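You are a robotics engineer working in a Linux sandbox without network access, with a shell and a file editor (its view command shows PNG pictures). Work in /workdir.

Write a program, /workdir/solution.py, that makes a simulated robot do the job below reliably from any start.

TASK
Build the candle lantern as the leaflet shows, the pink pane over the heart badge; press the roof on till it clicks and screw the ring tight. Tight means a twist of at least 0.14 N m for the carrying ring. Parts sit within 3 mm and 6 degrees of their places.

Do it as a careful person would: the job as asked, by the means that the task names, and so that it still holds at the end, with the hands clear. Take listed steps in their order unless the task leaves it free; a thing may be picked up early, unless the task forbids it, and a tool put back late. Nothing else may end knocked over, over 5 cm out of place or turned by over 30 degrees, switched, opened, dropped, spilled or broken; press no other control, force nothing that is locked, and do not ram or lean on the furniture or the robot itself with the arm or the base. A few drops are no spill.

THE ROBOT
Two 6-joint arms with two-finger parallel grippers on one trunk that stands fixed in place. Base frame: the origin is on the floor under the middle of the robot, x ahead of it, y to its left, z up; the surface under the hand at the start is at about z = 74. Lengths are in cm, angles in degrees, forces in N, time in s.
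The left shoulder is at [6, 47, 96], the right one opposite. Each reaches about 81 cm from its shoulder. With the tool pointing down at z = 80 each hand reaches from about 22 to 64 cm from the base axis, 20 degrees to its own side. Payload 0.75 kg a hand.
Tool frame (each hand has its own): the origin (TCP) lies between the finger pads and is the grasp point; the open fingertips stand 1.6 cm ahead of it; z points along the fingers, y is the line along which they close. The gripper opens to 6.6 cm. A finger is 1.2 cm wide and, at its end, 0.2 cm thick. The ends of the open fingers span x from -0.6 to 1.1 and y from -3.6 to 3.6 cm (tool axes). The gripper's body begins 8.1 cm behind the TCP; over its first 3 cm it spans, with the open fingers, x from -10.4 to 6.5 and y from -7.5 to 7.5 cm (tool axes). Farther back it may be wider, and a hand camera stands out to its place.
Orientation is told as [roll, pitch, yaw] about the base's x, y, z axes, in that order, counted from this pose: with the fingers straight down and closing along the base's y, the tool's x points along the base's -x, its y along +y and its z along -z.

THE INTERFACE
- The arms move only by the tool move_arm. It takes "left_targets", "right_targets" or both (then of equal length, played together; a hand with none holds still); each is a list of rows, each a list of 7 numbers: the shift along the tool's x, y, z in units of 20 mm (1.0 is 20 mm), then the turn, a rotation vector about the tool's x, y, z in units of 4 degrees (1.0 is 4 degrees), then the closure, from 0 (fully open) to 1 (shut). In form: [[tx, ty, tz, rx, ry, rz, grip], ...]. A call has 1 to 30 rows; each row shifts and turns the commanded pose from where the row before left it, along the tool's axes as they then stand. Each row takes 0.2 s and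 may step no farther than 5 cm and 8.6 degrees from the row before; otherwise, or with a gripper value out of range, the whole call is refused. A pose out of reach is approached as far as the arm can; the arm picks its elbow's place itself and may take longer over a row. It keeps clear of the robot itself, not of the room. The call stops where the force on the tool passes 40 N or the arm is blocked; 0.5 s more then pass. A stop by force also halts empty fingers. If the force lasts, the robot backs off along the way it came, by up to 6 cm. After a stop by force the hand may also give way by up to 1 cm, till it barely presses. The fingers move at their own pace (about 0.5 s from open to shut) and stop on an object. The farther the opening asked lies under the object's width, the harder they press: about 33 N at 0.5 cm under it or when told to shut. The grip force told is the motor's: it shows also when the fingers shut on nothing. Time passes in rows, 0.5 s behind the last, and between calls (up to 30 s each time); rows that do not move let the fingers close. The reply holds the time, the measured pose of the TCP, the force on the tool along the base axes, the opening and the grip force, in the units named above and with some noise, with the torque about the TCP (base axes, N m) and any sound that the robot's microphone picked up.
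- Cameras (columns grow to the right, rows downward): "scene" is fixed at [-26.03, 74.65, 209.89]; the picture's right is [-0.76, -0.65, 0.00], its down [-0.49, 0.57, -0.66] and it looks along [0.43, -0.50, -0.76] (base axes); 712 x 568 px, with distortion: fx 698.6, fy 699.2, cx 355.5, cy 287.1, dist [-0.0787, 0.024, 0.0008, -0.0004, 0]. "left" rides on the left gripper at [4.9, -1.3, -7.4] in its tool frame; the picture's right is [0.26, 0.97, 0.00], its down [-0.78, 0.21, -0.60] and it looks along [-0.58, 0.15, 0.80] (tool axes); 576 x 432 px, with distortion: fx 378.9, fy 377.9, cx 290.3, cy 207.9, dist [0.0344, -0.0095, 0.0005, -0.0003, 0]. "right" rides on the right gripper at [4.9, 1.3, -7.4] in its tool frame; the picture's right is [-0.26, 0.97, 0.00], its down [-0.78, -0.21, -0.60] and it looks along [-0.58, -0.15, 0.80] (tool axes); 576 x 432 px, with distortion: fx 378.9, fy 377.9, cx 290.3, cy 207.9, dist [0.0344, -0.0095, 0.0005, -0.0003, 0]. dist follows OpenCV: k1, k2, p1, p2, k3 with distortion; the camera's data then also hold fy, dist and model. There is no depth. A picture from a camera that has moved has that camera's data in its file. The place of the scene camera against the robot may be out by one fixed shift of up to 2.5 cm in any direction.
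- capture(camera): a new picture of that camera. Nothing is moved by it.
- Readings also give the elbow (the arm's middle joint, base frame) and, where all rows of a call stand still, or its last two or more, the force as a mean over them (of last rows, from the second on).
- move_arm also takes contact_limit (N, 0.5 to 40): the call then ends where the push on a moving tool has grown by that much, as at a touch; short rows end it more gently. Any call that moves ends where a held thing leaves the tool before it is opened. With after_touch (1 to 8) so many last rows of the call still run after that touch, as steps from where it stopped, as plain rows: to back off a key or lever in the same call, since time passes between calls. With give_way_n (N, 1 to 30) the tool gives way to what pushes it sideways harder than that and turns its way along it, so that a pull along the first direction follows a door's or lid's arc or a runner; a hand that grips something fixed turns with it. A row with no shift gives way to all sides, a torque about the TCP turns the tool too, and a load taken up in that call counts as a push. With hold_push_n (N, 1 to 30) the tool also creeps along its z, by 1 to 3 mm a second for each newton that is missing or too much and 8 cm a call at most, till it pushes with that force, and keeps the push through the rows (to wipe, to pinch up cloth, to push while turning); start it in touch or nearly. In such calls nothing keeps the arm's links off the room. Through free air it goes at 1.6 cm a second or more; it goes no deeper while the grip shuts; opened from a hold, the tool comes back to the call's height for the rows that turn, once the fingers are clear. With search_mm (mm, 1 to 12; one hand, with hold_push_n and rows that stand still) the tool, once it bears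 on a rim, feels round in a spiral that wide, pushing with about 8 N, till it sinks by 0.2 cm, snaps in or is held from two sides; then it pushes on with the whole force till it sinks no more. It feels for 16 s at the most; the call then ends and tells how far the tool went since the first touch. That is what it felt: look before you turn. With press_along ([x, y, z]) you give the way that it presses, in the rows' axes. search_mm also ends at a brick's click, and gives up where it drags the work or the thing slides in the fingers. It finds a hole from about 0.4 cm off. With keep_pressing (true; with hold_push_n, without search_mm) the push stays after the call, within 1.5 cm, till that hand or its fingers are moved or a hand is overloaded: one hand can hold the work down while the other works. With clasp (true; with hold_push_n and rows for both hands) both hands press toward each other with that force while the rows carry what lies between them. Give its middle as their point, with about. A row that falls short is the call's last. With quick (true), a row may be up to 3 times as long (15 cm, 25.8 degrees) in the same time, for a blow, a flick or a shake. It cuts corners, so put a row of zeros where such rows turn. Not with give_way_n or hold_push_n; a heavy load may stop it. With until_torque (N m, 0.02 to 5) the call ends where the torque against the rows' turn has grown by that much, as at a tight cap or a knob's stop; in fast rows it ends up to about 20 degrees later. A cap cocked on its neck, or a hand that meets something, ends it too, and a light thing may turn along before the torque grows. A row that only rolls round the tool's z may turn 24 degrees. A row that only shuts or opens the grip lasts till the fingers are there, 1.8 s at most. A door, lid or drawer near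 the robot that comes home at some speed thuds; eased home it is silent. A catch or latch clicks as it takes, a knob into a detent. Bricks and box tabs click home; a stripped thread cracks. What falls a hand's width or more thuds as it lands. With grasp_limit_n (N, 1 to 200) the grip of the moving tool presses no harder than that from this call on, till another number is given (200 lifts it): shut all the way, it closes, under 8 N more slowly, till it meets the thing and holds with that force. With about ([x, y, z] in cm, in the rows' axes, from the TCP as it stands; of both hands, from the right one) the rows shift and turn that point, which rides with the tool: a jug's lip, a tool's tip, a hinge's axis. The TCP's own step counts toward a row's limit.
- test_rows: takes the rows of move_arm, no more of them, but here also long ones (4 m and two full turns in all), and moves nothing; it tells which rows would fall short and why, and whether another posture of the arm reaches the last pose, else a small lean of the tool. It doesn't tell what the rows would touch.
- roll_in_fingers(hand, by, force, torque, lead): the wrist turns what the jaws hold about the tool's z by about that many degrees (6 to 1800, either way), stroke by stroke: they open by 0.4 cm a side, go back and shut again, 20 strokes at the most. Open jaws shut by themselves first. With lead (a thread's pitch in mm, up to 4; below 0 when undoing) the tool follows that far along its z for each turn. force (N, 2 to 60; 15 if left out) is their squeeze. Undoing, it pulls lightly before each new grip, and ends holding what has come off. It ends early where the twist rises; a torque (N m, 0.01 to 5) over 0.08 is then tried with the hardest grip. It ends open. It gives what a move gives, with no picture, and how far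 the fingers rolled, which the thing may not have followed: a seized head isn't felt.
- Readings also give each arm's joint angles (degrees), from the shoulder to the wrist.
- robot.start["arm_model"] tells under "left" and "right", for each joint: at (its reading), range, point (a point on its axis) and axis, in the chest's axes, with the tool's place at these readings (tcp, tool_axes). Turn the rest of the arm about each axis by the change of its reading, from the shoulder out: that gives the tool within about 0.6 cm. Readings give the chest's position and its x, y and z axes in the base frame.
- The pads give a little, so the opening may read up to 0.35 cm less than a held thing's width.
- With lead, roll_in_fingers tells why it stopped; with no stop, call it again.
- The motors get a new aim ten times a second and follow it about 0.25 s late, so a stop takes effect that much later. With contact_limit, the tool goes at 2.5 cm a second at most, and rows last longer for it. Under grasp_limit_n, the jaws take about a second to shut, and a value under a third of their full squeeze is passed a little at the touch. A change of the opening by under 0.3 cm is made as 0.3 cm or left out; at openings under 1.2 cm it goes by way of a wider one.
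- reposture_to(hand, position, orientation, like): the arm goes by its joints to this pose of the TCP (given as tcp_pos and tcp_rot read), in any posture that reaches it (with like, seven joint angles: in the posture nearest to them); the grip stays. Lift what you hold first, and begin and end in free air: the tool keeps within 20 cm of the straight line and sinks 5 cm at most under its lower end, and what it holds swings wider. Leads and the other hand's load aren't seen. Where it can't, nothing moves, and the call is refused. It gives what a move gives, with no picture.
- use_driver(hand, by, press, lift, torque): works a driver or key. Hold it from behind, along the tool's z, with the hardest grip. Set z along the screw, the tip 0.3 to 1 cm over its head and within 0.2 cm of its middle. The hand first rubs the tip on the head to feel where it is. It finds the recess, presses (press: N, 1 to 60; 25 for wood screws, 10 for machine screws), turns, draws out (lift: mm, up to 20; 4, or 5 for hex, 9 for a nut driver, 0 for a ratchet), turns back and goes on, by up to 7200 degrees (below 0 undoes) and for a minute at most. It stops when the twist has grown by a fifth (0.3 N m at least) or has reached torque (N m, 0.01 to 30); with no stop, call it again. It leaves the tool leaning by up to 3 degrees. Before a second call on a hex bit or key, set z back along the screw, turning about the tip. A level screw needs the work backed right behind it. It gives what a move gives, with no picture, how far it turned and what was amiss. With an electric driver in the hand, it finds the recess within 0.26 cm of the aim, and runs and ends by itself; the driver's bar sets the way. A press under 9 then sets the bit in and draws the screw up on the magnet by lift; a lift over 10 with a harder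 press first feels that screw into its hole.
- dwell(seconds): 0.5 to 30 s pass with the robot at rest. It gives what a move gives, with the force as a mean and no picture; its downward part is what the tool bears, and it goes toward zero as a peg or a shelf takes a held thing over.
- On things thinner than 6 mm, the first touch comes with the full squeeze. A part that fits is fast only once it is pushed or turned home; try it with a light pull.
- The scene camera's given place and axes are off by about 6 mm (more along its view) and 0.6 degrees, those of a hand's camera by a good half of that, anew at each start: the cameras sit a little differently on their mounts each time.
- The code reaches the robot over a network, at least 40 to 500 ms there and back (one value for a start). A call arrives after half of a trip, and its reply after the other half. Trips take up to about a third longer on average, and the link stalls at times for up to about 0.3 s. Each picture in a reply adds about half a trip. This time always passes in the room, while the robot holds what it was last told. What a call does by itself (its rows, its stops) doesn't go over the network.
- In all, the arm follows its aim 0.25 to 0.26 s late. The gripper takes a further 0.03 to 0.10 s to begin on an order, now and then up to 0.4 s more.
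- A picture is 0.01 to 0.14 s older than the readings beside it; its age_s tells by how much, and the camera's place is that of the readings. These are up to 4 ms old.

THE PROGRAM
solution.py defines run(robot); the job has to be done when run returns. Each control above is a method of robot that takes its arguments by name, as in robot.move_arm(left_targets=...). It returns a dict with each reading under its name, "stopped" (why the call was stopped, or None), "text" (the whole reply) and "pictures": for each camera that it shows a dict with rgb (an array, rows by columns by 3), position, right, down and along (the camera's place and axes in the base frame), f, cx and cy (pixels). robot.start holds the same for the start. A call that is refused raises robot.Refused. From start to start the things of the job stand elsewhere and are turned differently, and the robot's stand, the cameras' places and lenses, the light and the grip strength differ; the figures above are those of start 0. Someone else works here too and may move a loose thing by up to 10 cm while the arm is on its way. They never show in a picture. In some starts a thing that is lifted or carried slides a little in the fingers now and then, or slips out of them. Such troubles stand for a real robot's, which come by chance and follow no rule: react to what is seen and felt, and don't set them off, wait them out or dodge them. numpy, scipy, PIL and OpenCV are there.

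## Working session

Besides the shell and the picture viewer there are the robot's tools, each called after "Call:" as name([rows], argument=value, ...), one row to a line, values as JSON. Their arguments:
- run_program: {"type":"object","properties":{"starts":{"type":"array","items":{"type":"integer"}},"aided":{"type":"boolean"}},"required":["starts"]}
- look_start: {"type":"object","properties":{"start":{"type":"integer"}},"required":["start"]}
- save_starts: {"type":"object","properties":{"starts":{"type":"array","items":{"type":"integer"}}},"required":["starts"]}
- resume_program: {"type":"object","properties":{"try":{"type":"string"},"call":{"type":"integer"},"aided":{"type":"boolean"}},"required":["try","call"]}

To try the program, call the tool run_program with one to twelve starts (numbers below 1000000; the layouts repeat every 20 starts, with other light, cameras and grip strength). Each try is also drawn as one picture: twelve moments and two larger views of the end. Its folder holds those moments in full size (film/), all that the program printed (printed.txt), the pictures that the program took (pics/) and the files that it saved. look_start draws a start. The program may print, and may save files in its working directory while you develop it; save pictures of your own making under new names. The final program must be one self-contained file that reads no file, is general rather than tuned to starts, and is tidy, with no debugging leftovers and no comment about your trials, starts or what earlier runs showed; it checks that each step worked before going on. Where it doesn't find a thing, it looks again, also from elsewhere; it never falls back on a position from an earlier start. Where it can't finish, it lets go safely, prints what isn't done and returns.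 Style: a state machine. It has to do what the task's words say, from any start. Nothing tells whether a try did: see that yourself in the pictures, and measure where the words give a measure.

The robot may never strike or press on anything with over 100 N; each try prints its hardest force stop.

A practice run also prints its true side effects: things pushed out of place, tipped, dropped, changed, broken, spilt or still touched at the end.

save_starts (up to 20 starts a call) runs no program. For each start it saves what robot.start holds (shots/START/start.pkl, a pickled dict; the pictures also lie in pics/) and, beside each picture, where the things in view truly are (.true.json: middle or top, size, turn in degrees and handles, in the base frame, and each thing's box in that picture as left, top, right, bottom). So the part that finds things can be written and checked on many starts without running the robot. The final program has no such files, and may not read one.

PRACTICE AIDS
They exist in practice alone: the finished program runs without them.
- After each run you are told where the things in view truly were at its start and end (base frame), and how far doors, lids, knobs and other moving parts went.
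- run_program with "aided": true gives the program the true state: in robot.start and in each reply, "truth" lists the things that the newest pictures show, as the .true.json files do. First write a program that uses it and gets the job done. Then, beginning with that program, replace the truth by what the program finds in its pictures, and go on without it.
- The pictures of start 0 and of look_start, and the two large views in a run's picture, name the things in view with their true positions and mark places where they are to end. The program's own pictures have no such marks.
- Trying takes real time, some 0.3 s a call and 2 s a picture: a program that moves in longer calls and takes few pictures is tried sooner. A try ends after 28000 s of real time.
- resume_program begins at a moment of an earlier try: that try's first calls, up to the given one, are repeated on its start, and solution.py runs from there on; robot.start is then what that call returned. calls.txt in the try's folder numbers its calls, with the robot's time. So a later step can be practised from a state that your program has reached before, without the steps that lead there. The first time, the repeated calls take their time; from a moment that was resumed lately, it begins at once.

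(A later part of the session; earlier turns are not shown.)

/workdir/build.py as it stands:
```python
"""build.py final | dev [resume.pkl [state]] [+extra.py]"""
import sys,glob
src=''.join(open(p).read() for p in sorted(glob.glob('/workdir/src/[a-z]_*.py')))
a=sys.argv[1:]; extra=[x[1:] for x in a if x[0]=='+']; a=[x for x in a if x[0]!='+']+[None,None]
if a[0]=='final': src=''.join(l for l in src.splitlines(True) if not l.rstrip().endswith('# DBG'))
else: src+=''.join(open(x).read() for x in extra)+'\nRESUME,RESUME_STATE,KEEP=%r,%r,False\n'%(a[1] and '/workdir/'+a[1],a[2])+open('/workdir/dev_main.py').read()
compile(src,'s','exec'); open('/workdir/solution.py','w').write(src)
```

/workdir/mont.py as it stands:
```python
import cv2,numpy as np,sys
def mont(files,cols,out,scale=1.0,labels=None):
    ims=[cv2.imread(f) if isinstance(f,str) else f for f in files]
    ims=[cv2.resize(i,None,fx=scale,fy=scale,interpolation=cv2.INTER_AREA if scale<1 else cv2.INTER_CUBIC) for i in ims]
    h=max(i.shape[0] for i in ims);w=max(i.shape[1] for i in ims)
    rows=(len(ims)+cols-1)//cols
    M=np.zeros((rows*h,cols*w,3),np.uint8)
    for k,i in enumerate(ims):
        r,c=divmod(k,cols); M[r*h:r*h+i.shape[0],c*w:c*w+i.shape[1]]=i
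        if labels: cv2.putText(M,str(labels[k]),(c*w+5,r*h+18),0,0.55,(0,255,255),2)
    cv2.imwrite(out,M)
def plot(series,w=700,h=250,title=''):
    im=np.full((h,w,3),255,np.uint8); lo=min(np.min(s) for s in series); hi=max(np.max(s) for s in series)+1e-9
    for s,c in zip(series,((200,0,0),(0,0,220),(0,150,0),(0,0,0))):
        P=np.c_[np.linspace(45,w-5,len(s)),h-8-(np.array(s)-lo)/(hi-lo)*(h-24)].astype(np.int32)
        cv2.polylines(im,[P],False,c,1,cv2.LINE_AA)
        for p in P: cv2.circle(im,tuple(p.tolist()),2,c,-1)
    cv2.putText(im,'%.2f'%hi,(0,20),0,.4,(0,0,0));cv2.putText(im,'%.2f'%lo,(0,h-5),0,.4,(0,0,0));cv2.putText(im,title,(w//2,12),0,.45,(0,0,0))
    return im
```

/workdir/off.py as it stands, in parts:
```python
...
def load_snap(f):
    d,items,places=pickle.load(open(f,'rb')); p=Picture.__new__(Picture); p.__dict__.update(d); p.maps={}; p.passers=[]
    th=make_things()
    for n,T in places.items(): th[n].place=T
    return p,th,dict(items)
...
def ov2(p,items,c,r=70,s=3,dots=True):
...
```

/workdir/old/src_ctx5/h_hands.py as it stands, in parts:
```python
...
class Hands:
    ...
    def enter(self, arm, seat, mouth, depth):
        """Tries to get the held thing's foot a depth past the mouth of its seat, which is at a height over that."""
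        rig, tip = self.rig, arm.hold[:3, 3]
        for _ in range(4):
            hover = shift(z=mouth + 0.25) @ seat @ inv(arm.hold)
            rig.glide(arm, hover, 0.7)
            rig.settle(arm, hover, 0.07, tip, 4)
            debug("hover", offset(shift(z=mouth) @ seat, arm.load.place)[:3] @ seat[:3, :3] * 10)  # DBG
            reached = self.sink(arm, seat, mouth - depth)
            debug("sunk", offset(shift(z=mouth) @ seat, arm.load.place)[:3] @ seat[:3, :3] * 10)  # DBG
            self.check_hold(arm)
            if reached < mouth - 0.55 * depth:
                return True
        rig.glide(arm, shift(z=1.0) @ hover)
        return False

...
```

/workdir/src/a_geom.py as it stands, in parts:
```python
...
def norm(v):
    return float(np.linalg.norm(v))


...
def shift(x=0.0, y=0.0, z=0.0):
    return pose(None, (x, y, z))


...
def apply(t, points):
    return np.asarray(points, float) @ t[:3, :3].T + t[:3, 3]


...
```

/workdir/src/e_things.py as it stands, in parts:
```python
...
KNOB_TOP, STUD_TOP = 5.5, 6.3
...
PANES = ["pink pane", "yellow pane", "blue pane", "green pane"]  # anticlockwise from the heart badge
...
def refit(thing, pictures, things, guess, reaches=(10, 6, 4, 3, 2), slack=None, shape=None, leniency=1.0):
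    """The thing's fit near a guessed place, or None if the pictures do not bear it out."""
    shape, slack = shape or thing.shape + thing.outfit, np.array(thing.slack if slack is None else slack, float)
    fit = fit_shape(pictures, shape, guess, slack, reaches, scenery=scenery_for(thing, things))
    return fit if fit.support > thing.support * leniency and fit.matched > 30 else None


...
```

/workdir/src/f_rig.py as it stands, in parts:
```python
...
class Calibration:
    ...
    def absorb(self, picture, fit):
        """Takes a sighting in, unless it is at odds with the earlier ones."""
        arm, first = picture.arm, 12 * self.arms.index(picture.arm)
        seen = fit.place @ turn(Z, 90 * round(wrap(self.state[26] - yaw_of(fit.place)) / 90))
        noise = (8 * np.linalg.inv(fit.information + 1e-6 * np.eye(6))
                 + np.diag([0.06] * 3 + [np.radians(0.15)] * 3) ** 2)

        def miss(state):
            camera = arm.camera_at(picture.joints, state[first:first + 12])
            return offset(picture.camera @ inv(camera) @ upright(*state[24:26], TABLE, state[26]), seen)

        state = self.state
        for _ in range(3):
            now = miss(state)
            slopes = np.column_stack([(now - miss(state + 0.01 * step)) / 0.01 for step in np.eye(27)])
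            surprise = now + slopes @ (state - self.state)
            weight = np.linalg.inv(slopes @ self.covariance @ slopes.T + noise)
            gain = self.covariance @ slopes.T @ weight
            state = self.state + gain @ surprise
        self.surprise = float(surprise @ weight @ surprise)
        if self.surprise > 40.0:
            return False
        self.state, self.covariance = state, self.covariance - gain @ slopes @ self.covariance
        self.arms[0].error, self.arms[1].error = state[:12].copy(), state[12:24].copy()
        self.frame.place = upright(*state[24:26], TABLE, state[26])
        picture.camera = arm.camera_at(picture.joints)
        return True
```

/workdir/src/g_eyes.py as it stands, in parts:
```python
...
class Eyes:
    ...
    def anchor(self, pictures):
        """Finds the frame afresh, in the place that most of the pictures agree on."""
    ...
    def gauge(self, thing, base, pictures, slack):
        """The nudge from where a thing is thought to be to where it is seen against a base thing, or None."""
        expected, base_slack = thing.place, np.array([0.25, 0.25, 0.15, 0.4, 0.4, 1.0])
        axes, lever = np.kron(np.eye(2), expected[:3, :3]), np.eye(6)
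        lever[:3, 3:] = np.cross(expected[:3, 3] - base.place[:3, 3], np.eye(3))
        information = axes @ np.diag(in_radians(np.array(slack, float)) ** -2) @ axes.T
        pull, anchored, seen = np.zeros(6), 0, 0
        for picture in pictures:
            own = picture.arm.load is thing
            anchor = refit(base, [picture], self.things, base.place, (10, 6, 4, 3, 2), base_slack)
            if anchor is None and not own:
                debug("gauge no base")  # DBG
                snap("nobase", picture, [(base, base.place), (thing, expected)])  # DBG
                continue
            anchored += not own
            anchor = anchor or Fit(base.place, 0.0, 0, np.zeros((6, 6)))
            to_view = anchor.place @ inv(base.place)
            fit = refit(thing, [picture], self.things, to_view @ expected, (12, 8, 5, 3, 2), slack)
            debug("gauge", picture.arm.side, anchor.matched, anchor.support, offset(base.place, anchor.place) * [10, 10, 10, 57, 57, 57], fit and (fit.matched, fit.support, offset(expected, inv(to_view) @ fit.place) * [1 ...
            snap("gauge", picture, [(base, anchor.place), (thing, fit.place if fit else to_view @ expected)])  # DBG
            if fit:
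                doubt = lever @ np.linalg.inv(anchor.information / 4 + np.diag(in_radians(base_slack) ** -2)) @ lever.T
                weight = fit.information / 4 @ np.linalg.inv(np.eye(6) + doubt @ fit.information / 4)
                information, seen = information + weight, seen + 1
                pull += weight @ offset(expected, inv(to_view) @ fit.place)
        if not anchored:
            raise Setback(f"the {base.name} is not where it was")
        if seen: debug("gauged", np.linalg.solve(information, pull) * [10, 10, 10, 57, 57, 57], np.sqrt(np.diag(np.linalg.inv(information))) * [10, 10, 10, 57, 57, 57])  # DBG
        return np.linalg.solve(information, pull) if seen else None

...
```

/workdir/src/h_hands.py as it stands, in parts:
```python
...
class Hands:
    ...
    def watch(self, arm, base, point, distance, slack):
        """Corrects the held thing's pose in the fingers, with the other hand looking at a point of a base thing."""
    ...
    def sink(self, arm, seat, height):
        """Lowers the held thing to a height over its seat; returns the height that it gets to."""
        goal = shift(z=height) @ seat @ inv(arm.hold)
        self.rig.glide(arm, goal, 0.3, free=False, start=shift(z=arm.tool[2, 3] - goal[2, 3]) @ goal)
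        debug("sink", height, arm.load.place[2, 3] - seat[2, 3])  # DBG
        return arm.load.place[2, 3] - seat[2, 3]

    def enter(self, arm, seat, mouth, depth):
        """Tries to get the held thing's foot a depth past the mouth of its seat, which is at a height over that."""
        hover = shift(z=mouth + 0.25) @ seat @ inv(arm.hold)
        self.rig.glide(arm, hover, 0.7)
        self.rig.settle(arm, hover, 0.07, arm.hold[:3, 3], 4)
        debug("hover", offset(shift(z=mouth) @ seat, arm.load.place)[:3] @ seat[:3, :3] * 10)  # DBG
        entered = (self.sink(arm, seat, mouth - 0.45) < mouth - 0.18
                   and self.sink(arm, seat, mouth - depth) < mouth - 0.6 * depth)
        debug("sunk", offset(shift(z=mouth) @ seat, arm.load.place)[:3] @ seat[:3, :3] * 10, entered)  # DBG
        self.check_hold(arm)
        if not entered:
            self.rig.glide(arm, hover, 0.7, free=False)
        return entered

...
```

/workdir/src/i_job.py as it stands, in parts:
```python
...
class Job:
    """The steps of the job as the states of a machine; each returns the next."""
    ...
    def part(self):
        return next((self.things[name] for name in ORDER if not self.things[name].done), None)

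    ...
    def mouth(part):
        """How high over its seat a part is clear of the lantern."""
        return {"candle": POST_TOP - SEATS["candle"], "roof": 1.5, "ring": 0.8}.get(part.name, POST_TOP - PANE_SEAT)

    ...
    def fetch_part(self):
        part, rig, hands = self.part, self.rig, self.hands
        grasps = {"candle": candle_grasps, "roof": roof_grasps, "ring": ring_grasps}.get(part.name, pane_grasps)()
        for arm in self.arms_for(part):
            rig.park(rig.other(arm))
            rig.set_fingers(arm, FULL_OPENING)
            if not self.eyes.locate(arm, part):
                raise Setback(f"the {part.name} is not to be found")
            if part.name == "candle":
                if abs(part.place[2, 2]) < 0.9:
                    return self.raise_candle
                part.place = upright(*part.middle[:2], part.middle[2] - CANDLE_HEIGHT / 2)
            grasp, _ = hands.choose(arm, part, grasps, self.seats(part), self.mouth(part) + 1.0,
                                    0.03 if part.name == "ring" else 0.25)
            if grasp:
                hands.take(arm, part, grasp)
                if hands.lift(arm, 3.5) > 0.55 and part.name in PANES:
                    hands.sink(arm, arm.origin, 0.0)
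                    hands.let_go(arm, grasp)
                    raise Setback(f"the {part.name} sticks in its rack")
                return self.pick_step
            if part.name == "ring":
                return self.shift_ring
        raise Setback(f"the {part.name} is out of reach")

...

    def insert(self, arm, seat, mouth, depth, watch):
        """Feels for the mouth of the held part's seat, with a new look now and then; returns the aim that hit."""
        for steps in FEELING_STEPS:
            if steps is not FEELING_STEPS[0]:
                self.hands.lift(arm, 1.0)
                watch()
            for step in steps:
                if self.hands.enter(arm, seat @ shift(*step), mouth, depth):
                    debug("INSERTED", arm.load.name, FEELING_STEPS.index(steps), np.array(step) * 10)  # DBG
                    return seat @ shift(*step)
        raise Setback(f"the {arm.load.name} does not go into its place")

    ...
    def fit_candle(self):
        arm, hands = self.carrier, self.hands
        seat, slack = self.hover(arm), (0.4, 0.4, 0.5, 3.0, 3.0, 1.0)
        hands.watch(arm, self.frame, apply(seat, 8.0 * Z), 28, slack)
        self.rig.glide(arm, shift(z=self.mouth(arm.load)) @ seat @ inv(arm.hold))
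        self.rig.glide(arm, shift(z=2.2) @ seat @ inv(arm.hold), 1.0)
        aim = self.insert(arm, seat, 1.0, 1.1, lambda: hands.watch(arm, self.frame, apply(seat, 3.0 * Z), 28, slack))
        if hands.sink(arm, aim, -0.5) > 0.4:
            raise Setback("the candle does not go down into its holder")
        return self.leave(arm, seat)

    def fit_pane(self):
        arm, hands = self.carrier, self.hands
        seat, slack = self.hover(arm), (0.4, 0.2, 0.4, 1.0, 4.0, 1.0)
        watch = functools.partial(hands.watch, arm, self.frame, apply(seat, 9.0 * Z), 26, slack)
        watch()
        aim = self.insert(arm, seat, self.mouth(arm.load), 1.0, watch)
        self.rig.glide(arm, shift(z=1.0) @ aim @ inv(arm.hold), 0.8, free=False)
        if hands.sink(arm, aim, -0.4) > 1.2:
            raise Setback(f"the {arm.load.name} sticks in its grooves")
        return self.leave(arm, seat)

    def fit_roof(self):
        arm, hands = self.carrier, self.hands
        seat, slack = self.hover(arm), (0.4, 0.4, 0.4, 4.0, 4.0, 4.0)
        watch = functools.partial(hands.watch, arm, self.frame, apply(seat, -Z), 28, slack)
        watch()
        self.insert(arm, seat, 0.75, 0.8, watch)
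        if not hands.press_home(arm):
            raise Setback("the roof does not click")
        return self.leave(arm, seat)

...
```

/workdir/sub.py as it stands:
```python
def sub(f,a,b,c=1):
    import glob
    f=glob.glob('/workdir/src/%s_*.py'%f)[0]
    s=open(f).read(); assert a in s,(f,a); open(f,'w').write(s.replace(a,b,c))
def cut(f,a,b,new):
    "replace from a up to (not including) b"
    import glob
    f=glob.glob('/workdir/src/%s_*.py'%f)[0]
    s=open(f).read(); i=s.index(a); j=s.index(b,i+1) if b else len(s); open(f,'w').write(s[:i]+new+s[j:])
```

```bash
cd /workdir; cat > p3.py <<'E'
from off import *
import glob
ims=[]
for run,c in (('027_start87',376),('027_start87',414),('027_start92',361)):
    row=[]
    for f in sorted(glob.glob(f'runs/{run}/s{c}?_*.pkl'),key=lambda f:('nobase' in f,f)):
        p,th,its=load_snap(f)
        items=[(th[n],T) for n,T in its.items()]
        row.append(ov2(p,items,apply(its['ring'],-0.5*Z),r=75,s=3))
    ims.append(np.hstack(row))
cv2.imwrite('v/a.png',np.vstack(ims))
E
python p3.py && echo ok
```

```text
ok
```

View /workdir/v/a.png

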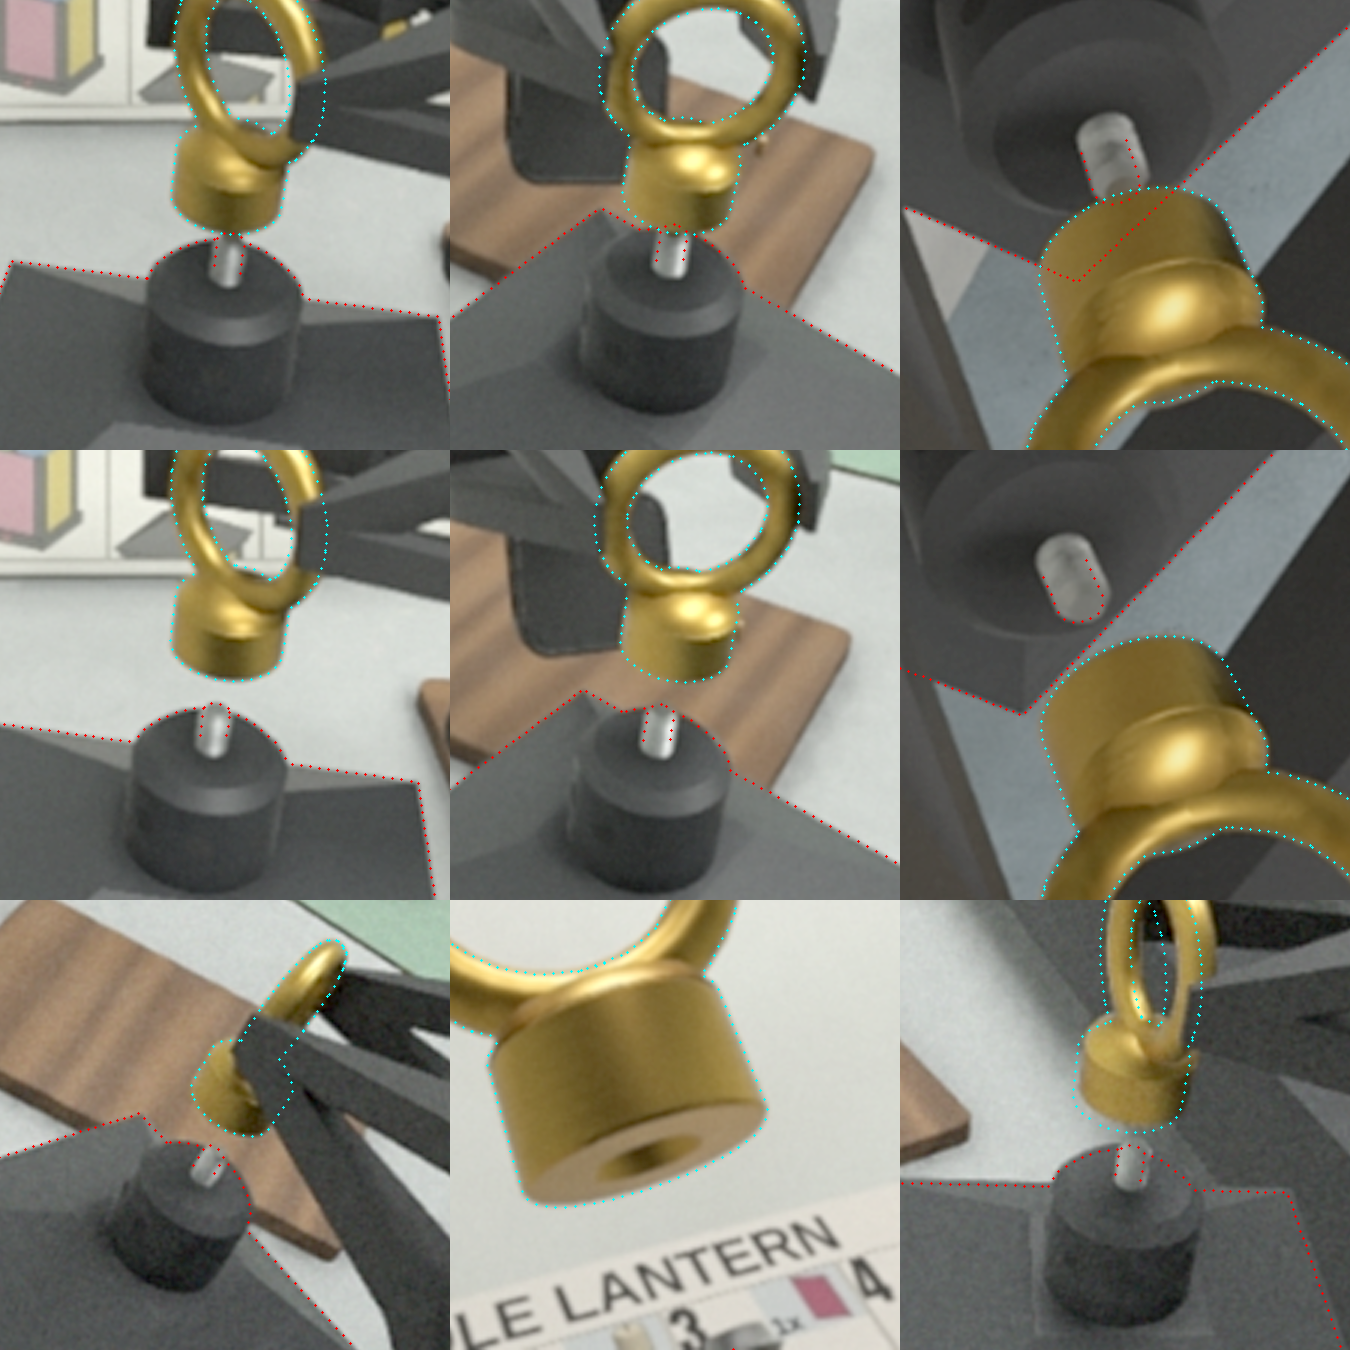

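```bash
cd /workdir; awk '$1>=139 && $1<=150' runs/027_start80/dbg.txt | grep -E "gauge|SITS|sits" | cut -c1-150; echo; awk '/STATE fit_candle/{f=1} /STATE check_part/{f=0} f' runs/027_start89/dbg.txt | grep -v " sight " | cut -c1-150 | grep -v " sink "; echo; awk '$1>=190 && $1<=232' runs/027_start93/dbg.txt | grep -v -E " sight | gauge " | cut -c1-150; echo; awk '$1>=362 && $1<=425' runs/027_start88/dbg.txt | grep -v -E " sight | gauge " | cut -c1-130 | awk '!(/chosen/ && n++>1 && n<11)'; grep -h lifted runs/02[567]_*/dbg.txt | awk '{printf "%.0f\n",$4}' | sort -n | uniq -c | tr '\n' ';'
```

```text
143 388s gauge right 207 0.96 [0.1 -0.2 -0.5 0.0 -0.0 0.2] None
143 388s gauge right 237 0.89 [-0.2 -0.1 -0.0 -0.0 -0.2 -0.0] None
143 388s SITS NOT pink pane right 2
148 402s gauge left 227 0.80 [-0.3 -0.3 -0.0 0.0 0.0 0.1] (31 0.89 [0.0 0.0 0.1 -0.1 0.1 0.1])
148 402s gauge left 205 0.89 [0.3 0.0 0.5 0.1 -0.1 0.1] (40 0.95 [0.0 -0.0 -0.0 0.0 0.0 -0.0])
148 402s gauged [0.1 -0.1 -0.3 0.1 0.1 0.1] [4.3 4.6 2.7 2.0 2.1 2.1]
148 402s sits pink pane left [0.0 -0.0 -0.0] 0.11

124 282s == STATE fit_candle
134 302s gauge left 257 0.92 [-0.2 -0.2 0.1 -0.0 0.1 0.2] (67 0.94 [2.2 0.4 -0.1 0.5 -0.3 -0.0])
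134 302s gauge left 245 0.81 [0.0 -0.2 -0.4 0.1 -0.0 0.1] (77 0.96 [0.7 2.3 2.0 -0.2 0.0 0.0])
134 302s gauge right 117 0.96 [-0.4 0.5 -0.7 -0.3 -0.1 0.2] (125 0.78 [1.2 0.2 0.8 0.1 0.2 -0.0])
134 302s gauged [1.3 0.3 0.6 0.0 0.3 -0.0] [0.4 0.3 0.6 0.6 0.5 1.0]
140 312s hover [-0.6 -0.0 2.0]
142 316s sunk [-0.7 -1.2 -5.4] False
145 320s hover [-0.6 0.1 2.4]
146 322s sunk [1.2 -1.0 -1.2] False
151 329s hover [-0.2 -0.2 2.6]
152 331s sunk [0.7 -0.8 -1.8] False
154 333s lifted 0.19
162 348s gauge left 202 0.83 [-0.3 -0.3 -0.4 0.0 0.2 0.2] (56 0.93 [0.3 0.9 0.7 0.6 0.3 -0.0])
162 348s gauge left 232 0.80 [0.0 -0.5 -0.1 0.1 0.0 0.1] (50 0.89 [0.7 2.5 3.1 0.8 -0.8 -0.0])
162 348s gauge right 210 0.86 [-0.3 0.4 -0.2 -0.4 -0.1 0.0] (159 0.99 [0.7 1.0 2.1 0.5 -0.3 -0.0])
162 348s gauged [0.7 1.0 1.8 0.3 -0.2 -0.0] [0.2 0.3 0.4 0.6 0.4 1.0]
167 356s hover [-0.4 0.0 2.8]
168 357s sunk [0.2 -1.0 -0.8] False
170 360s hover [0.2 -0.6 2.1]
171 362s sunk [-0.5 0.4 -1.7] False
176 369s hover [0.1 0.3 3.4]
177 370s sunk [1.6 0.8 -1.7] False
179 373s lifted -0.02
188 390s gauge left 188 0.80 [-0.4 -0.5 -0.7 -0.1 0.1 0.1] (49 0.82 [-0.1 0.3 0.2 0.3 0.3 0.0])
188 390s gauge left 221 0.81 [-0.1 -0.5 -0.2 0.1 0.0 0.1] (47 0.87 [-1.0 2.6 2.3 0.5 -0.3 0.0])
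188 390s gauge right 216 0.86 [-0.4 0.7 -0.3 -0.4 -0.1 0.0] (159 0.99 [-0.4 -0.1 0.3 0.2 -0.1 -0.0])
188 390s gauged [-0.3 -0.1 0.2 0.1 -0.0 0.0] [0.2 0.3 0.4 0.6 0.4 1.0]
192 396s hover [-0.1 -0.2 3.1]
193 397s sunk [1.4 -1.8 -1.1] False
195 400s hover [0.7 0.0 1.0]
197 404s sunk [0.8 1.0 -9.8] True
197 404s INSERTED candle 2 [-1.1 -1.3]

190 451s inspect blue pane 2 (0.97 194 <52.94 19.60 75.23 y75.5 t0.0>)
190 451s chosen blue pane 5.26 <52.94 19.60 84.03 y-106.3 t180.0> <24.29 -0.66 84.40 y0.0 t180.0> 0.30
193 456s last look blue pane (1.00 166 [-1.3 0.2 -0.0 -0.0 -0.0 0.1])
198 464s closed 0.20 0.30
198 464s took [0.5 -0.0 -1.5 0.2 -0.2 0.1]
199 466s lifted 5.82
200 470s sink 0.00 0.19
202 473s SETBACK the blue pane sticks in its rack
202 473s == STATE recover
205 480s == STATE check_frame
219 518s == STATE fetch_part
223 526s inspect blue pane 2 (0.79 155 <52.46 19.66 75.12 y75.6 t0.0>)
223 526s chosen blue pane 5.28 <52.46 19.67 83.92 y-104.2 t170.0> <24.31 -0.64 84.40 y-98.9 t170.0> 0.30
226 534s last look blue pane (0.95 146 [-1.0 -1.5 0.0 0.0 -0.0 -0.1])
229 539s closed 0.20 0.30
229 539s took [1.8 -0.1 -0.1 -0.3 -0.5 0.3]
230 541s lifted 2.67
230 541s == STATE fit_pane

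369 822s inspect ring 2 (0.60 134 <19.89 -26.79 74.83 y156.2 t86.7>)
369 822s == STATE shift_ring
369 822s chosen ring 20.01 <38.50 -25.30 76.64 y-90.0 t145.0> <28.44 0.99 94.02 y12.3 t113.0> 3.45
369 822s chosen ring 15.04 <39.08 -25.01 76.78 y-60.0 t156.0> <28.33 0.97 93.86 y12.3 t102.0> 3.45
369 822s SETBACK the ring lies where the hand cannot take it
369 822s == STATE recover
370 832s == STATE check_frame
384 868s == STATE fetch_part
388 876s inspect ring 2 None
403 915s inspect ring 2 (0.62 123 <19.82 -26.80 74.75 y155.8 t85.6>)
403 915s == STATE shift_ring
403 915s chosen ring 19.53 <38.50 -24.77 77.01 y90.0 t145.0> <28.18 0.96 93.43 y-167.8 t113.0> 3.45
403 915s chosen ring 12.86 <39.08 -25.01 76.78 y-60.0 t156.0> <28.31 0.99 93.86 y12.2 t102.0> 3.45
403 915s chosen ring 11.83 <39.01 -24.29 77.04 y150.0 t156.0> <28.18 0.96 93.23 y-167.8 t102.0> 3.45
403 915s chosen ring 13.20 <39.67 -24.00 76.78 y0.0 t156.0> <28.31 0.99 93.86 y12.2 t102.0> 3.45
403 915s chosen ring 14.35 <39.37 -23.50 76.91 y30.0 t168.0> <29.79 0.47 93.67 y132.2 t90.0> 3.45
403 915s chosen ring 13.57 <39.08 -22.99 76.78 y60.0 t156.0> <28.31 0.99 93.86 y12.2 t102.0> 3.45
403 915s chosen ring 13.66 <38.50 -22.83 76.78 y90.0 t156.0> <28.31 0.99 93.86 y12.2 t102.0> 3.45
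403 915s chosen ring 13.55 <37.92 -22.99 76.78 y120.0 t156.0> <28.31 0.99 93.86 y12.2 t102.0> 3.45
403 915s chosen ring 15.19 <37.38 -23.35 76.64 y150.0 t145.0> <28.42 1.01 94.02 y12.2 t113.0> 3.45
403 915s chosen ring 28.07 <37.50 -24.00 76.91 y-180.0 t168.0> <29.79 0.47 93.67 y132.2 t90.0> 3.45
403 915s chosen ring 71.67 <19.79 -24.57 75.90 y169.7 t149.8> <38.66 -24.66 76.89 y110.6 t119.3> 4.45
406 924s last look ring (0.72 98 [-2.7 -1.7 -1.4 0.5 0.1 0.2])
411 933s closed 4.51 4.45
411 933s took [0.6 0.5 4.2 0.1 0.2 -0.2]
412 935s lifted -0.83
417 946s == STATE fetch_part
423 960s inspect ring 2 (0.88 288 <36.23 -24.46 76.61 y97.4 t100.7>)
423 960s chosen ring 15.56 <39.64 -24.35 76.84 y-19.7 t156.8> <29.55 0.41 93.86 y117.2 t102.0> 3.45
      2 -4;      3 -3;      7 -2;     17 -1;     16 -0;     25 0;     64 1;     47 2;     33 3;     13 4;      6 5;      3 6;      1 7;
```

```bash
cd /workdir; cat > e1.py <<'E'
from sub import *
sub('e','fit.matched > 30 else None','fit.matched > 20 else None')
sub('g','''            anchor = refit(base, [picture], self.things, base.place, (10, 6, 4, 3, 2), base_slack)
''','''            anchor = refit(base, [picture], self.things, base.place, (10, 6, 4, 3, 2), base_slack,
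                           leniency=1.0 if own else 0.65)
''')
sub('g','''            anchored += not own
''','''            anchored += not own and anchor.support > base.support
''')
cut('h','''    def enter(self''','''        hover = shift(z=mouth + 0.25)''','''    def enter(self, arm, seat, mouth, pokes):
        """Tries to get the held thing's foot past the mouth of its seat, which is at a height over that.

        Each poke tells how deep to aim, and how deep the foot then has to get.
        """
''')
sub('h','''        entered = (self.sink(arm, seat, mouth - 0.45) < mouth - 0.18
                   and self.sink(arm, seat, mouth - depth) < mouth - 0.6 * depth)
''','''        entered = all(self.sink(arm, seat, mouth - depth) < mouth - least for depth, least in pokes)
''')
sub('i','def insert(self, arm, seat, mouth, depth, watch):','def insert(self, arm, seat, mouth, pokes, watch):')
sub('i','seat @ shift(*step), mouth, depth):','seat @ shift(*step), mouth, pokes):')
sub('i','''        aim = self.insert(arm, seat, 1.0, 1.1, lambda: hands.watch(arm, self.frame, apply(seat, 3.0 * Z), 28, slack))
''','''        watch = functools.partial(hands.watch, arm, self.frame, apply(seat, 3.0 * Z), 28, slack)
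        aim = self.insert(arm, seat, 1.0, ((0.45, 0.15), (1.1, 0.42)), watch)
''')
sub('i','self.mouth(arm.load), 1.0, watch)','self.mouth(arm.load), ((0.45, 0.18), (1.0, 0.6)), watch)')
sub('i','self.insert(arm, seat, 0.75, 0.8, watch)','self.insert(arm, seat, 0.75, ((0.45, 0.18), (0.8, 0.48)), watch)')
sub('i','''        for _ in range(3):
            hands.sink(arm, self.insert(arm, seat, STUD_TOP - KNOB_TOP, 0.45, watch), 0.1)
            watch()
''','''        for _ in range(4):
            self.insert(arm, seat, STUD_TOP - KNOB_TOP, ((0.5, 0.07), (0.8, 0.18)), watch)
            watch()
''')
sub('i','''> 0.55 and part.name in PANES''','''> 0.6 + 0.1 * rig.setbacks and part.name in PANES''')
E
python e1.py; python build.py dev; grep -h -B6 "on the stud" runs/02[567]_*/dbg.txt | grep -E " sink |on the stud" | awk '/sink/{printf "%s>%s ",$4,$5} /stud/{print $6,$7,$8}' | head -30 | paste - - - ; grep -h -E " sink " runs/027_start87/dbg.txt | tail -14 | awk '{printf "%s>%s ",$4,$5}'
```

```text
0.10>0.34 [-0.1 0.1 3.6]	0.10>0.21 [0.2 0.1 3.4]	0.10>0.32 [-0.2 0.2 3.5]
0.10>0.39 [0.1 -0.3 3.8]	0.10>0.34 [0.0 0.2 3.4]	0.10>0.37 [0.0 0.0 3.4]
0.10>0.42 [-0.0 0.0 3.9]	0.10>0.41 [0.2 -0.2 3.7]	0.10>0.38 [-0.1 0.0 3.8]
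0.10>0.42 [0.2 0.4 4.5]	0.10>0.38 [-0.2 -0.4 3.9]	0.10>0.33 [-0.5 0.4 3.7]
0.10>0.33 [0.0 -0.3 3.6]	0.10>0.37 [-0.0 0.6 3.0]	0.10>0.24 [1.5 0.1 3.3]
0.10>0.36 [0.1 0.1 3.4]	0.10>0.38 [-0.4 0.0 3.9]	0.10>0.42 [0.2 0.0 4.4]
0.10>0.40 [0.2 -0.2 4.2]	0.10>0.42 [0.1 0.6 4.1]	0.10>0.44 [-0.3 0.2 4.2]
0.10>0.34 [0.1 0.2 3.6]	0.10>0.38 [-0.2 -0.1 3.7]	0.10>0.35 [0.2 -0.0 3.6]
0.10>0.21 [-0.3 0.1 3.4]	0.10>0.42 [0.3 -0.3 3.9]	
-0.05>0.13 0.35>0.66 0.35>0.94 0.35>1.00 0.35>0.69 0.35>0.65 0.35>0.66 0.35>0.65 0.35>0.87 0.35>0.76 0.35>0.80 0.35>0.41 0.35>0.41 0.10>0.40 
```

```bash
cd /workdir; rm -f auto/*; cp runs/027_start87/state_368.pkl auto/a.pkl; cp runs/027_start92/state_354.pkl auto/b.pkl; cp runs/026_start68/state_526.pkl auto/c.pkl; cat > x2.py <<'E'

Job.screw_ring = lambda self: None
E
python build.py dev auto/x +x2.py
```

```text
cp: cannot create regular file 'auto/a.pkl': No such file or directory
cp: cannot create regular file 'auto/b.pkl': No such file or directory
cp: cannot create regular file 'auto/c.pkl': No such file or directory
```

Call:
resume_program(try="027_start87", call=368)

```text
start 87: the program crashed; ended at 821 s after 0 calls; force stops 0; side effects: lantern ring is still touched; picture: runs/028_start87/film.png
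truly, at the start (base frame, cm): lantern frame middle [48.1, -3.7, 79.9], turned -42.0 degrees; cream lantern candle middle [35.2, -34.0, 76.9], turned 122.0 degrees; pink pane middle [47.0, 27.0, 80.3], turned -100.0 degrees; yellow pane middle [37.2, 28.8, 80.3], turned -100.0 degrees; blue pane middle [51.9, 26.1, 80.3], turned -100.0 degrees; green pane middle [42.1, 27.9, 80.3], turned -100.0 degrees; lantern roof middle [53.1, -22.5, 78.3], turned -50.0 degrees; carrying ring middle [31.5, -20.7, 75.3], turned -96.0 degrees; roof board middle [43.8, -24.3, 75.0], turned -95.0 degrees; pane board middle [44.5, 27.4, 75.5], turned -100.0 degrees
truly, at the end (base frame, cm): lantern frame middle [33.1, -1.6, 79.9], turned -14.0 degrees; pink pane middle [32.2, -5.4, 80.6], turned -15.0 degrees; yellow pane middle [37.1, -2.5, 80.6], turned -104.0 degrees; blue pane middle [34.2, 2.4, 80.6], turned -14.0 degrees; green pane middle [29.3, -0.5, 80.6], turned 76.0 degrees; lantern roof middle [33.2, -1.5, 88.3], turned -14.0 degrees; carrying ring middle [31.6, -20.6, 79.0], turned -92.0 degrees; roof board middle [43.8, -24.3, 75.0], turned -95.0 degrees; pane board middle [44.4, 27.5, 75.5], turned -100.0 degrees
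Traceback (most recent call last):
  File "solution.py", line 2303, in run
    f = min(glob.glob('/workdir/auto/*.pkl'), key=near); print(f, near(f))
ValueError: min() iterable argument is empty
```

Call:
resume_program(try="027_start92", call=354)

```text
start 92: the program crashed; ended at 782 s after 0 calls; force stops 0; side effects: lantern ring is still touched; picture: runs/029_start92/film.png
truly, at the start (base frame, cm): lantern frame middle [34.0, 0.6, 79.9], turned -107.0 degrees; cream lantern candle middle [50.3, -26.6, 76.9], turned 53.0 degrees; pink pane middle [42.5, 21.3, 80.3], turned -92.0 degrees; yellow pane middle [32.5, 21.6, 80.3], turned -92.0 degrees; blue pane middle [47.5, 21.2, 80.3], turned -92.0 degrees; green pane middle [37.5, 21.5, 80.3], turned -92.0 degrees; lantern roof middle [31.8, -22.5, 78.3], turned -108.0 degrees; carrying ring middle [44.1, -38.3, 75.1], turned 49.0 degrees; roof board middle [37.0, -29.1, 75.0], turned -77.0 degrees; lantern leaflet middle [67.3, -14.7, 87.3], turned -85.0 degrees; pane board middle [40.0, 21.4, 75.5], turned -92.0 degrees
truly, at the end (base frame, cm): lantern frame middle [29.1, -1.7, 79.9], turned -108.0 degrees; pink pane middle [25.4, -0.5, 80.6], turned 72.0 degrees; blue pane middle [33.1, -3.0, 80.6], turned -108.0 degrees; green pane middle [30.4, 2.1, 80.6], turned 161.0 degrees; lantern roof middle [29.2, -1.7, 88.3], turned -109.0 degrees; carrying ring middle [44.3, -38.4, 78.6], turned 49.0 degrees; roof board middle [37.0, -29.1, 75.0], turned -77.0 degrees; red chime candle middle [43.1, -71.3, 77.8], turned -90.0 degrees; lantern leaflet middle [67.3, -14.7, 87.3], turned -85.0 degrees; brass candle cup middle [37.5, -71.3, 75.6], turned -90.0 degrees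; toadstool deck middle [53.3, -73.5, 76.8], turned -90.0 degrees; red chime candle middle [43.1, -75.3, 77.8], turned -90.0 degrees; brass candle cup middle [37.5, -75.3, 75.6], turned -90.0 degrees; cup board middle [46.7, -77.3, 75.1], turned -90.0 degrees; red chime candle middle [43.1, -79.3, 77.8], turned -90.0 degrees; brass candle cup middle [37.5, -79.3, 75.6], turned -90.0 degrees
Traceback (most recent call last):
  File "solution.py", line 2303, in run
    f = min(glob.glob('/workdir/auto/*.pkl'), key=near); print(f, near(f))
ValueError: min() iterable argument is empty
```

```bash
cd /workdir; for r in $(ls -d runs/* | tail -2); do echo $r; grep -v -E " hover " $r/dbg.txt | cut -c1-140; done
```

```text
runs/028_start87
runs/029_start92grep: runs/028_start87/dbg.txt: No such file or directory
grep: runs/029_start92/dbg.txt: No such file or directory
```

```bash
cd /workdir; mkdir -p auto; cp runs/027_start87/state_368.pkl auto/a.pkl && cp runs/027_start92/state_354.pkl auto/b.pkl && ls auto
```

```text
a.pkl
b.pkl
```

Call:
resume_program(try="027_start87", call=368)

```text
start 87: the program ran to its end; ended at 874 s after 26 calls; force stops 0; side effects: none; picture: runs/030_start87/film.png
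truly, at the start (base frame, cm): lantern frame middle [48.1, -3.7, 79.9], turned -42.0 degrees; cream lantern candle middle [35.2, -34.0, 76.9], turned 122.0 degrees; pink pane middle [47.0, 27.0, 80.3], turned -100.0 degrees; yellow pane middle [37.2, 28.8, 80.3], turned -100.0 degrees; blue pane middle [51.9, 26.1, 80.3], turned -100.0 degrees; green pane middle [42.1, 27.9, 80.3], turned -100.0 degrees; lantern roof middle [53.1, -22.5, 78.3], turned -50.0 degrees; carrying ring middle [31.5, -20.7, 75.3], turned -96.0 degrees; roof board middle [43.8, -24.3, 75.0], turned -95.0 degrees; pane board middle [44.5, 27.4, 75.5], turned -100.0 degrees
truly, at the end (base frame, cm): lantern frame middle [33.1, -1.6, 79.9], turned -14.0 degrees; pink pane middle [32.2, -5.4, 80.6], turned -15.0 degrees; lantern roof middle [33.2, -1.5, 88.3], turned -14.0 degrees; carrying ring middle [33.2, -1.5, 93.3], turned -149.0 degrees; roof board middle [43.8, -24.3, 75.0], turned -95.0 degrees
/workdir/auto/a.pkl 0.050000000000007816
calls 394 t 873
```

Call:
resume_program(try="027_start92", call=354)

```text
start 92: the program ran to its end; ended at 832 s after 24 calls; force stops 0; side effects: none; picture: runs/031_start92/film.png
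truly, at the start (base frame, cm): lantern frame middle [34.0, 0.6, 79.9], turned -107.0 degrees; cream lantern candle middle [50.3, -26.6, 76.9], turned 53.0 degrees; pink pane middle [42.5, 21.3, 80.3], turned -92.0 degrees; yellow pane middle [32.5, 21.6, 80.3], turned -92.0 degrees; blue pane middle [47.5, 21.2, 80.3], turned -92.0 degrees; green pane middle [37.5, 21.5, 80.3], turned -92.0 degrees; lantern roof middle [31.8, -22.5, 78.3], turned -108.0 degrees; carrying ring middle [44.1, -38.3, 75.1], turned 49.0 degrees; roof board middle [37.0, -29.1, 75.0], turned -77.0 degrees; lantern leaflet middle [67.3, -14.7, 87.3], turned -85.0 degrees; pane board middle [40.0, 21.4, 75.5], turned -92.0 degrees
truly, at the end (base frame, cm): lantern frame middle [29.1, -1.7, 79.9], turned -108.0 degrees; yellow pane middle [27.9, -5.6, 80.6], turned 162.0 degrees; green pane middle [30.5, 2.1, 80.6], turned 161.0 degrees; lantern roof middle [29.2, -1.7, 88.3], turned -109.0 degrees; carrying ring middle [29.2, -1.7, 93.3], turned 86.0 degrees; roof board middle [37.0, -29.1, 75.0], turned -77.0 degrees; pane board middle [39.6, 21.5, 75.5], turned -92.0 degrees
/workdir/auto/b.pkl 0.060000000000016485
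calls 378 t 832
```

```bash
cd /workdir; for r in $(ls -d runs/* | tail -2); do echo $r; grep -v -E " hover " $r/dbg.txt | cut -c1-140; done
```

```text
runs/030_start87
368 0s == STATE fit_ring
376 839s gauge left 138 0.83 [0.8 0.6 0.2 -0.0 0.1 0.0] (119 0.85 [0.6 0.5 -0.3 0.6 -1.3 -2.4])
376 839s gauge left 134 0.86 [0.2 0.2 0.0 -0.1 -0.0 0.2] (114 0.79 [2.3 1.4 -0.5 2.2 -2.3 0.5])
376 839s gauge right 64 0.79 [-0.2 -0.2 0.1 0.0 0.0 0.0] (186 0.69 [1.6 -0.1 -1.4 0.6 -2.9 -1.1])
376 839s gauged [1.9 0.0 -1.0 0.9 -2.3 -0.8] [0.4 0.4 0.4 0.7 0.7 1.1]
380 847s sink 0.30 0.51
381 848s sink -0.00 0.35
381 848s sunk [0.1 0.1 -4.5] True
381 848s INSERTED ring 0 [0 0]
386 857s gauge left 118 0.87 [0.6 0.6 -0.1 -0.1 0.1 0.1] (110 0.85 [-2.1 0.5 1.8 -0.7 0.2 -0.8])
386 857s gauge left 112 0.90 [0.4 0.3 -0.1 -0.1 0.0 0.2] (101 0.72 [0.4 -0.3 -1.0 2.8 -0.1 0.3])
386 857s gauge right 51 0.98 [-0.1 -0.7 0.5 0.1 -0.4 -0.1] (162 0.60 [-0.1 0.2 -0.5 -0.8 -0.6 -0.5])
386 857s gauged [0.1 0.1 0.0 -0.1 -0.0 -0.2] [0.4 0.5 0.4 0.8 0.8 1.1]
386 857s on the stud [-0.1 0.0 3.5]
390 867s == STATE check_part
394 873s gauge left 94 0.94 [0.4 0.0 -0.5 -0.0 -0.0 0.2] (98 0.82 [0.2 0.7 0.2 0.5 -0.5 -0.7])
394 873s gauge left 97 1.00 [0.8 0.7 -0.3 -0.0 0.0 0.1] (119 0.96 [-0.8 0.2 1.1 -0.0 0.3 0.2])
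394 873s gauged [0.0 0.3 0.2 0.2 0.0 0.0] [0.9 0.8 1.1 1.1 1.2 1.4]
394 873s sits ring left [0.0 0.0 0.0] 0.25
394 873s == STATE <lambda>
runs/031_start92
354 0s == STATE fit_ring
361 799s gauge left 189 0.75 [-0.4 0.4 0.6 -0.2 0.3 -0.3] (52 0.79 [1.5 -1.2 -0.5 -0.8 -4.5 3.4])
361 799s gauge left 89 0.53 [-1.2 -1.4 0.2 0.2 0.1 -0.3] (113 0.82 [2.3 1.4 0.5 -1.2 -5.1 4.0])
361 799s gauge right 0 0.00 [0 0 0 0 0 0] (193 0.71 [-0.4 -1.5 0.6 -3.7 -4.3 3.7])
361 799s gauged [1.4 -0.3 0.2 -3.5 -4.4 4.0] [0.5 1.0 0.7 0.5 0.6 1.0]
363 803s sink 0.30 0.42
364 805s sink -0.00 0.42
364 805s sunk [-0.1 0.2 -3.8] True
364 805s INSERTED ring 0 [0 0]
369 811s gauge left 132 0.78 [-0.2 0.4 -0.3 -0.0 -0.0 -0.2] (34 0.59 [-0.5 0.3 0.3 1.8 -0.5 1.8])
369 811s gauge left 73 0.52 [-0.8 -0.9 0.3 0.0 -0.0 -0.3] (104 0.86 [0.6 1.6 0.3 2.6 0.1 -0.3])
369 811s gauge right 0 0.00 [0 0 0 0 0 0] (190 0.72 [-2.2 -1.4 -0.2 -0.3 0.2 0.3])
369 811s gauged [-0.3 -0.5 -0.3 -0.1 0.5 0.3] [0.6 1.1 0.8 0.6 0.7 1.1]
369 811s on the stud [0.4 -0.1 3.9]
374 825s == STATE check_part
378 832s gauge left 99 0.99 [-0.9 -1.0 -0.1 0.1 0.0 -0.2] (63 0.85 [0.1 0.6 0.7 -0.5 0.2 -0.0])
378 832s gauge left 101 1.00 [-0.2 -0.8 -0.3 -0.0 0.0 -0.3] (125 0.95 [-1.1 0.6 1.4 0.1 -0.3 0.4])
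378 832s gauged [0.1 0.1 0.1 0.2 0.2 0.1] [0.8 0.9 1.1 1.4 1.0 1.4]
378 832s sits ring left [0.0 0.0 0.0] 0.29
378 832s == STATE <lambda>
```

```bash
cd /workdir; for f in $(grep -l -E "held thing left|slipped out" runs/*/dbg.txt); do echo -n "$f: "; awk '/STATE/{s=$5} /chosen/{c=$4" "$5} /closed/{w=$4} /SETBACK.*(held thing left|slipped out)/{printf "%s %s %s w%s; ", $1, s, c, w}' $f; echo; done; grep -h "gauged" runs/02[567]_*/dbg.txt | wc -l; python - <<'E'
import glob,re,numpy as np
for f in sorted(glob.glob('/workdir/runs/02[567]_*/dbg.txt')):
    out=[];first=False
    for l in open(f):
        if 'STATE' in l: first='fit_' in l; st=l.split()[-1]
        if ' gauged ' in l and first:
            first=False; v=np.array(re.search(r'\[(.*?)\]',l)[1].split(),float)
            if np.linalg.norm(v[:3])>4.2 or np.abs(v[3:]).max()>3: out.append('%s %s'%(st[4:],v))
    if out: print(f[18:-8],'; '.join(out))
E
```

```text
runs/022_start23/dbg.txt: 429 fetch_part ring -6.01 w1.89; 651 fetch_part ring -10.24 w1.90; 897 fetch_part ring -9.08 w1.90; 1408 fetch_part ring -18.55 w1.86; 1461 fetch_part ring -14.05 w1.89; 
runs/022_start24/dbg.txt: 338 fetch_part ring -6.57 w1.88; 581 fetch_part ring -8.27 w1.90; 762 fetch_part ring -9.48 w1.85; 853 fetch_part ring -11.12 w1.88; 1107 fetch_part ring -11.87 w1.90; 1215 fetch_part ring -10.31 w1.90; 
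runs/022_start27/dbg.txt: 425 fetch_part ring -6.85 w1.89; 475 fetch_part ring -7.34 w1.88; 507 fetch_part ring -7.56 w1.90; 708 fetch_part ring -2.40 w1.90; 738 fetch_part ring -13.42 w1.85; 983 fetch_part ring -5.80 w1.88; 
runs/022_start30/dbg.txt: 460 fetch_part ring -9.94 w1.90; 567 fetch_part ring -11.91 w1.90; 615 fetch_part ring -9.26 w1.90; 
runs/022_start31/dbg.txt: 333 fetch_part ring -10.57 w1.90; 
runs/026_start64/dbg.txt: 317 fetch_part ring 59.56 w0.68; 
runs/026_start75/dbg.txt: 106 fit_candle candle 0.58 w3.66; 
runs/027_start91/dbg.txt: 375 fetch_part ring 29.97 w3.36; 
420
start13 candle [ 3.2  1.7  3.8  0.5  0.3 -0.1]
start61 pane [-1.6 -3.5  3.2 -1.2  0.8  0.7]; pane [ 0.4 -0.5  4.4 -0.1  0.1  0.1]
start62 pane [ 0.6 -0.3 -4.9  0.1  0.8  0.3]; ring [ 0.  -2.4 -0.2  0.3  1.7 -3.8]
start63 ring [-0.6 -2.2 -3.6 -1.9  3.6 -1.7]
start64 pane [ 2.  -1.6 -6.9 -0.2 -1.3  0.2]; roof [-0.4 -0.3 -5.4  0.4 -1.  -0.7]; ring [ 1.4 -0.7 -1.5 -1.4 -2.4 11.1]
start66 pane [2.5 0.5 4.7 0.3 0.3 0.3]; ring [-1.2  0.6  0.1  0.1  1.  -4. ]
start68 pane [ 2.8  3.9  1.3  3.4 -1.5  0.3]
start74 pane [-0.   0.3 -7.1  1.  -0.7  0.1]; pane [ 4.3 -2.9 -0.4 -1.2 -2.7  0.2]; ring [-0.9 -5.6 -0.6 -4.7  4.2 11.1]
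start75 candle [ 0.2  3.1 -4.5  0.   0.2 -0. ]; pane [-0.1  1.3 -5.   0.7  0.6  0.3]; pane [ 1.4  0.9 -3.9  1.2 -0.9  0.1]; ring [ -1.5  -0.   -1.9  -2.4   4.8 -15.7]
start77 ring [-2.  -1.4 -0.4 -1.3  3.8 -2.5]
start78 pane [ 5.   0.5  1.1 -0.1 -3.4  0.2]; ring [ 0.1 -2.  -1.3  1.1 -1.4 -6.8]
start80 pane [-0.9 -2.1 -4.7 -1.7  1.2 -0. ]; roof [ 2.8  0.1 -1.4 -0.7 -1.   3.6]; ring [ 0.1  0.6 -1.4  3.  -0.3 -5.5]
start84 pane [ 3.   0.1 -3.2 -0.3 -1.4  0.3]
start85 pane [-0.6 -2.5 -3.4 -2.3  1.   0.4]
start87 pane [ 6.  -1.1 -7.1 -0.8 -4.3  0.3]; pane [ 0.9 -3.  -3.2 -2.1  0.5  0.2]; pane [ 0.3  2.8 -3.7  1.3 -0.5  0.2]; ring [ 4.6  3.7 -1.6  6.3 -8.3 -1.5]
start91 candle [-1.6  0.3 -5.8  0.2  0.8 -0.1]; pane [ 0.5  1.8 -4.2  0.9 -0.  -0.2]; ring [-0.9 -2.2 -2.4 -8.3 -1.5 -0.9]
start92 pane [ 5.  -1.  -2.7 -0.8 -2.1  0.4]; ring [-0.6 -0.6 -0.8 -4.5  1.1  3.4]
start93 pane [ 1.2  0.9  4.1 -0.2  0.  -0.1]
start98 roof [ 4.3  1.2  0.6 -0.1 -0.5  0. ]; ring [ 0.7 -0.2 -2.2  3.7  1.5 -9.3]
```

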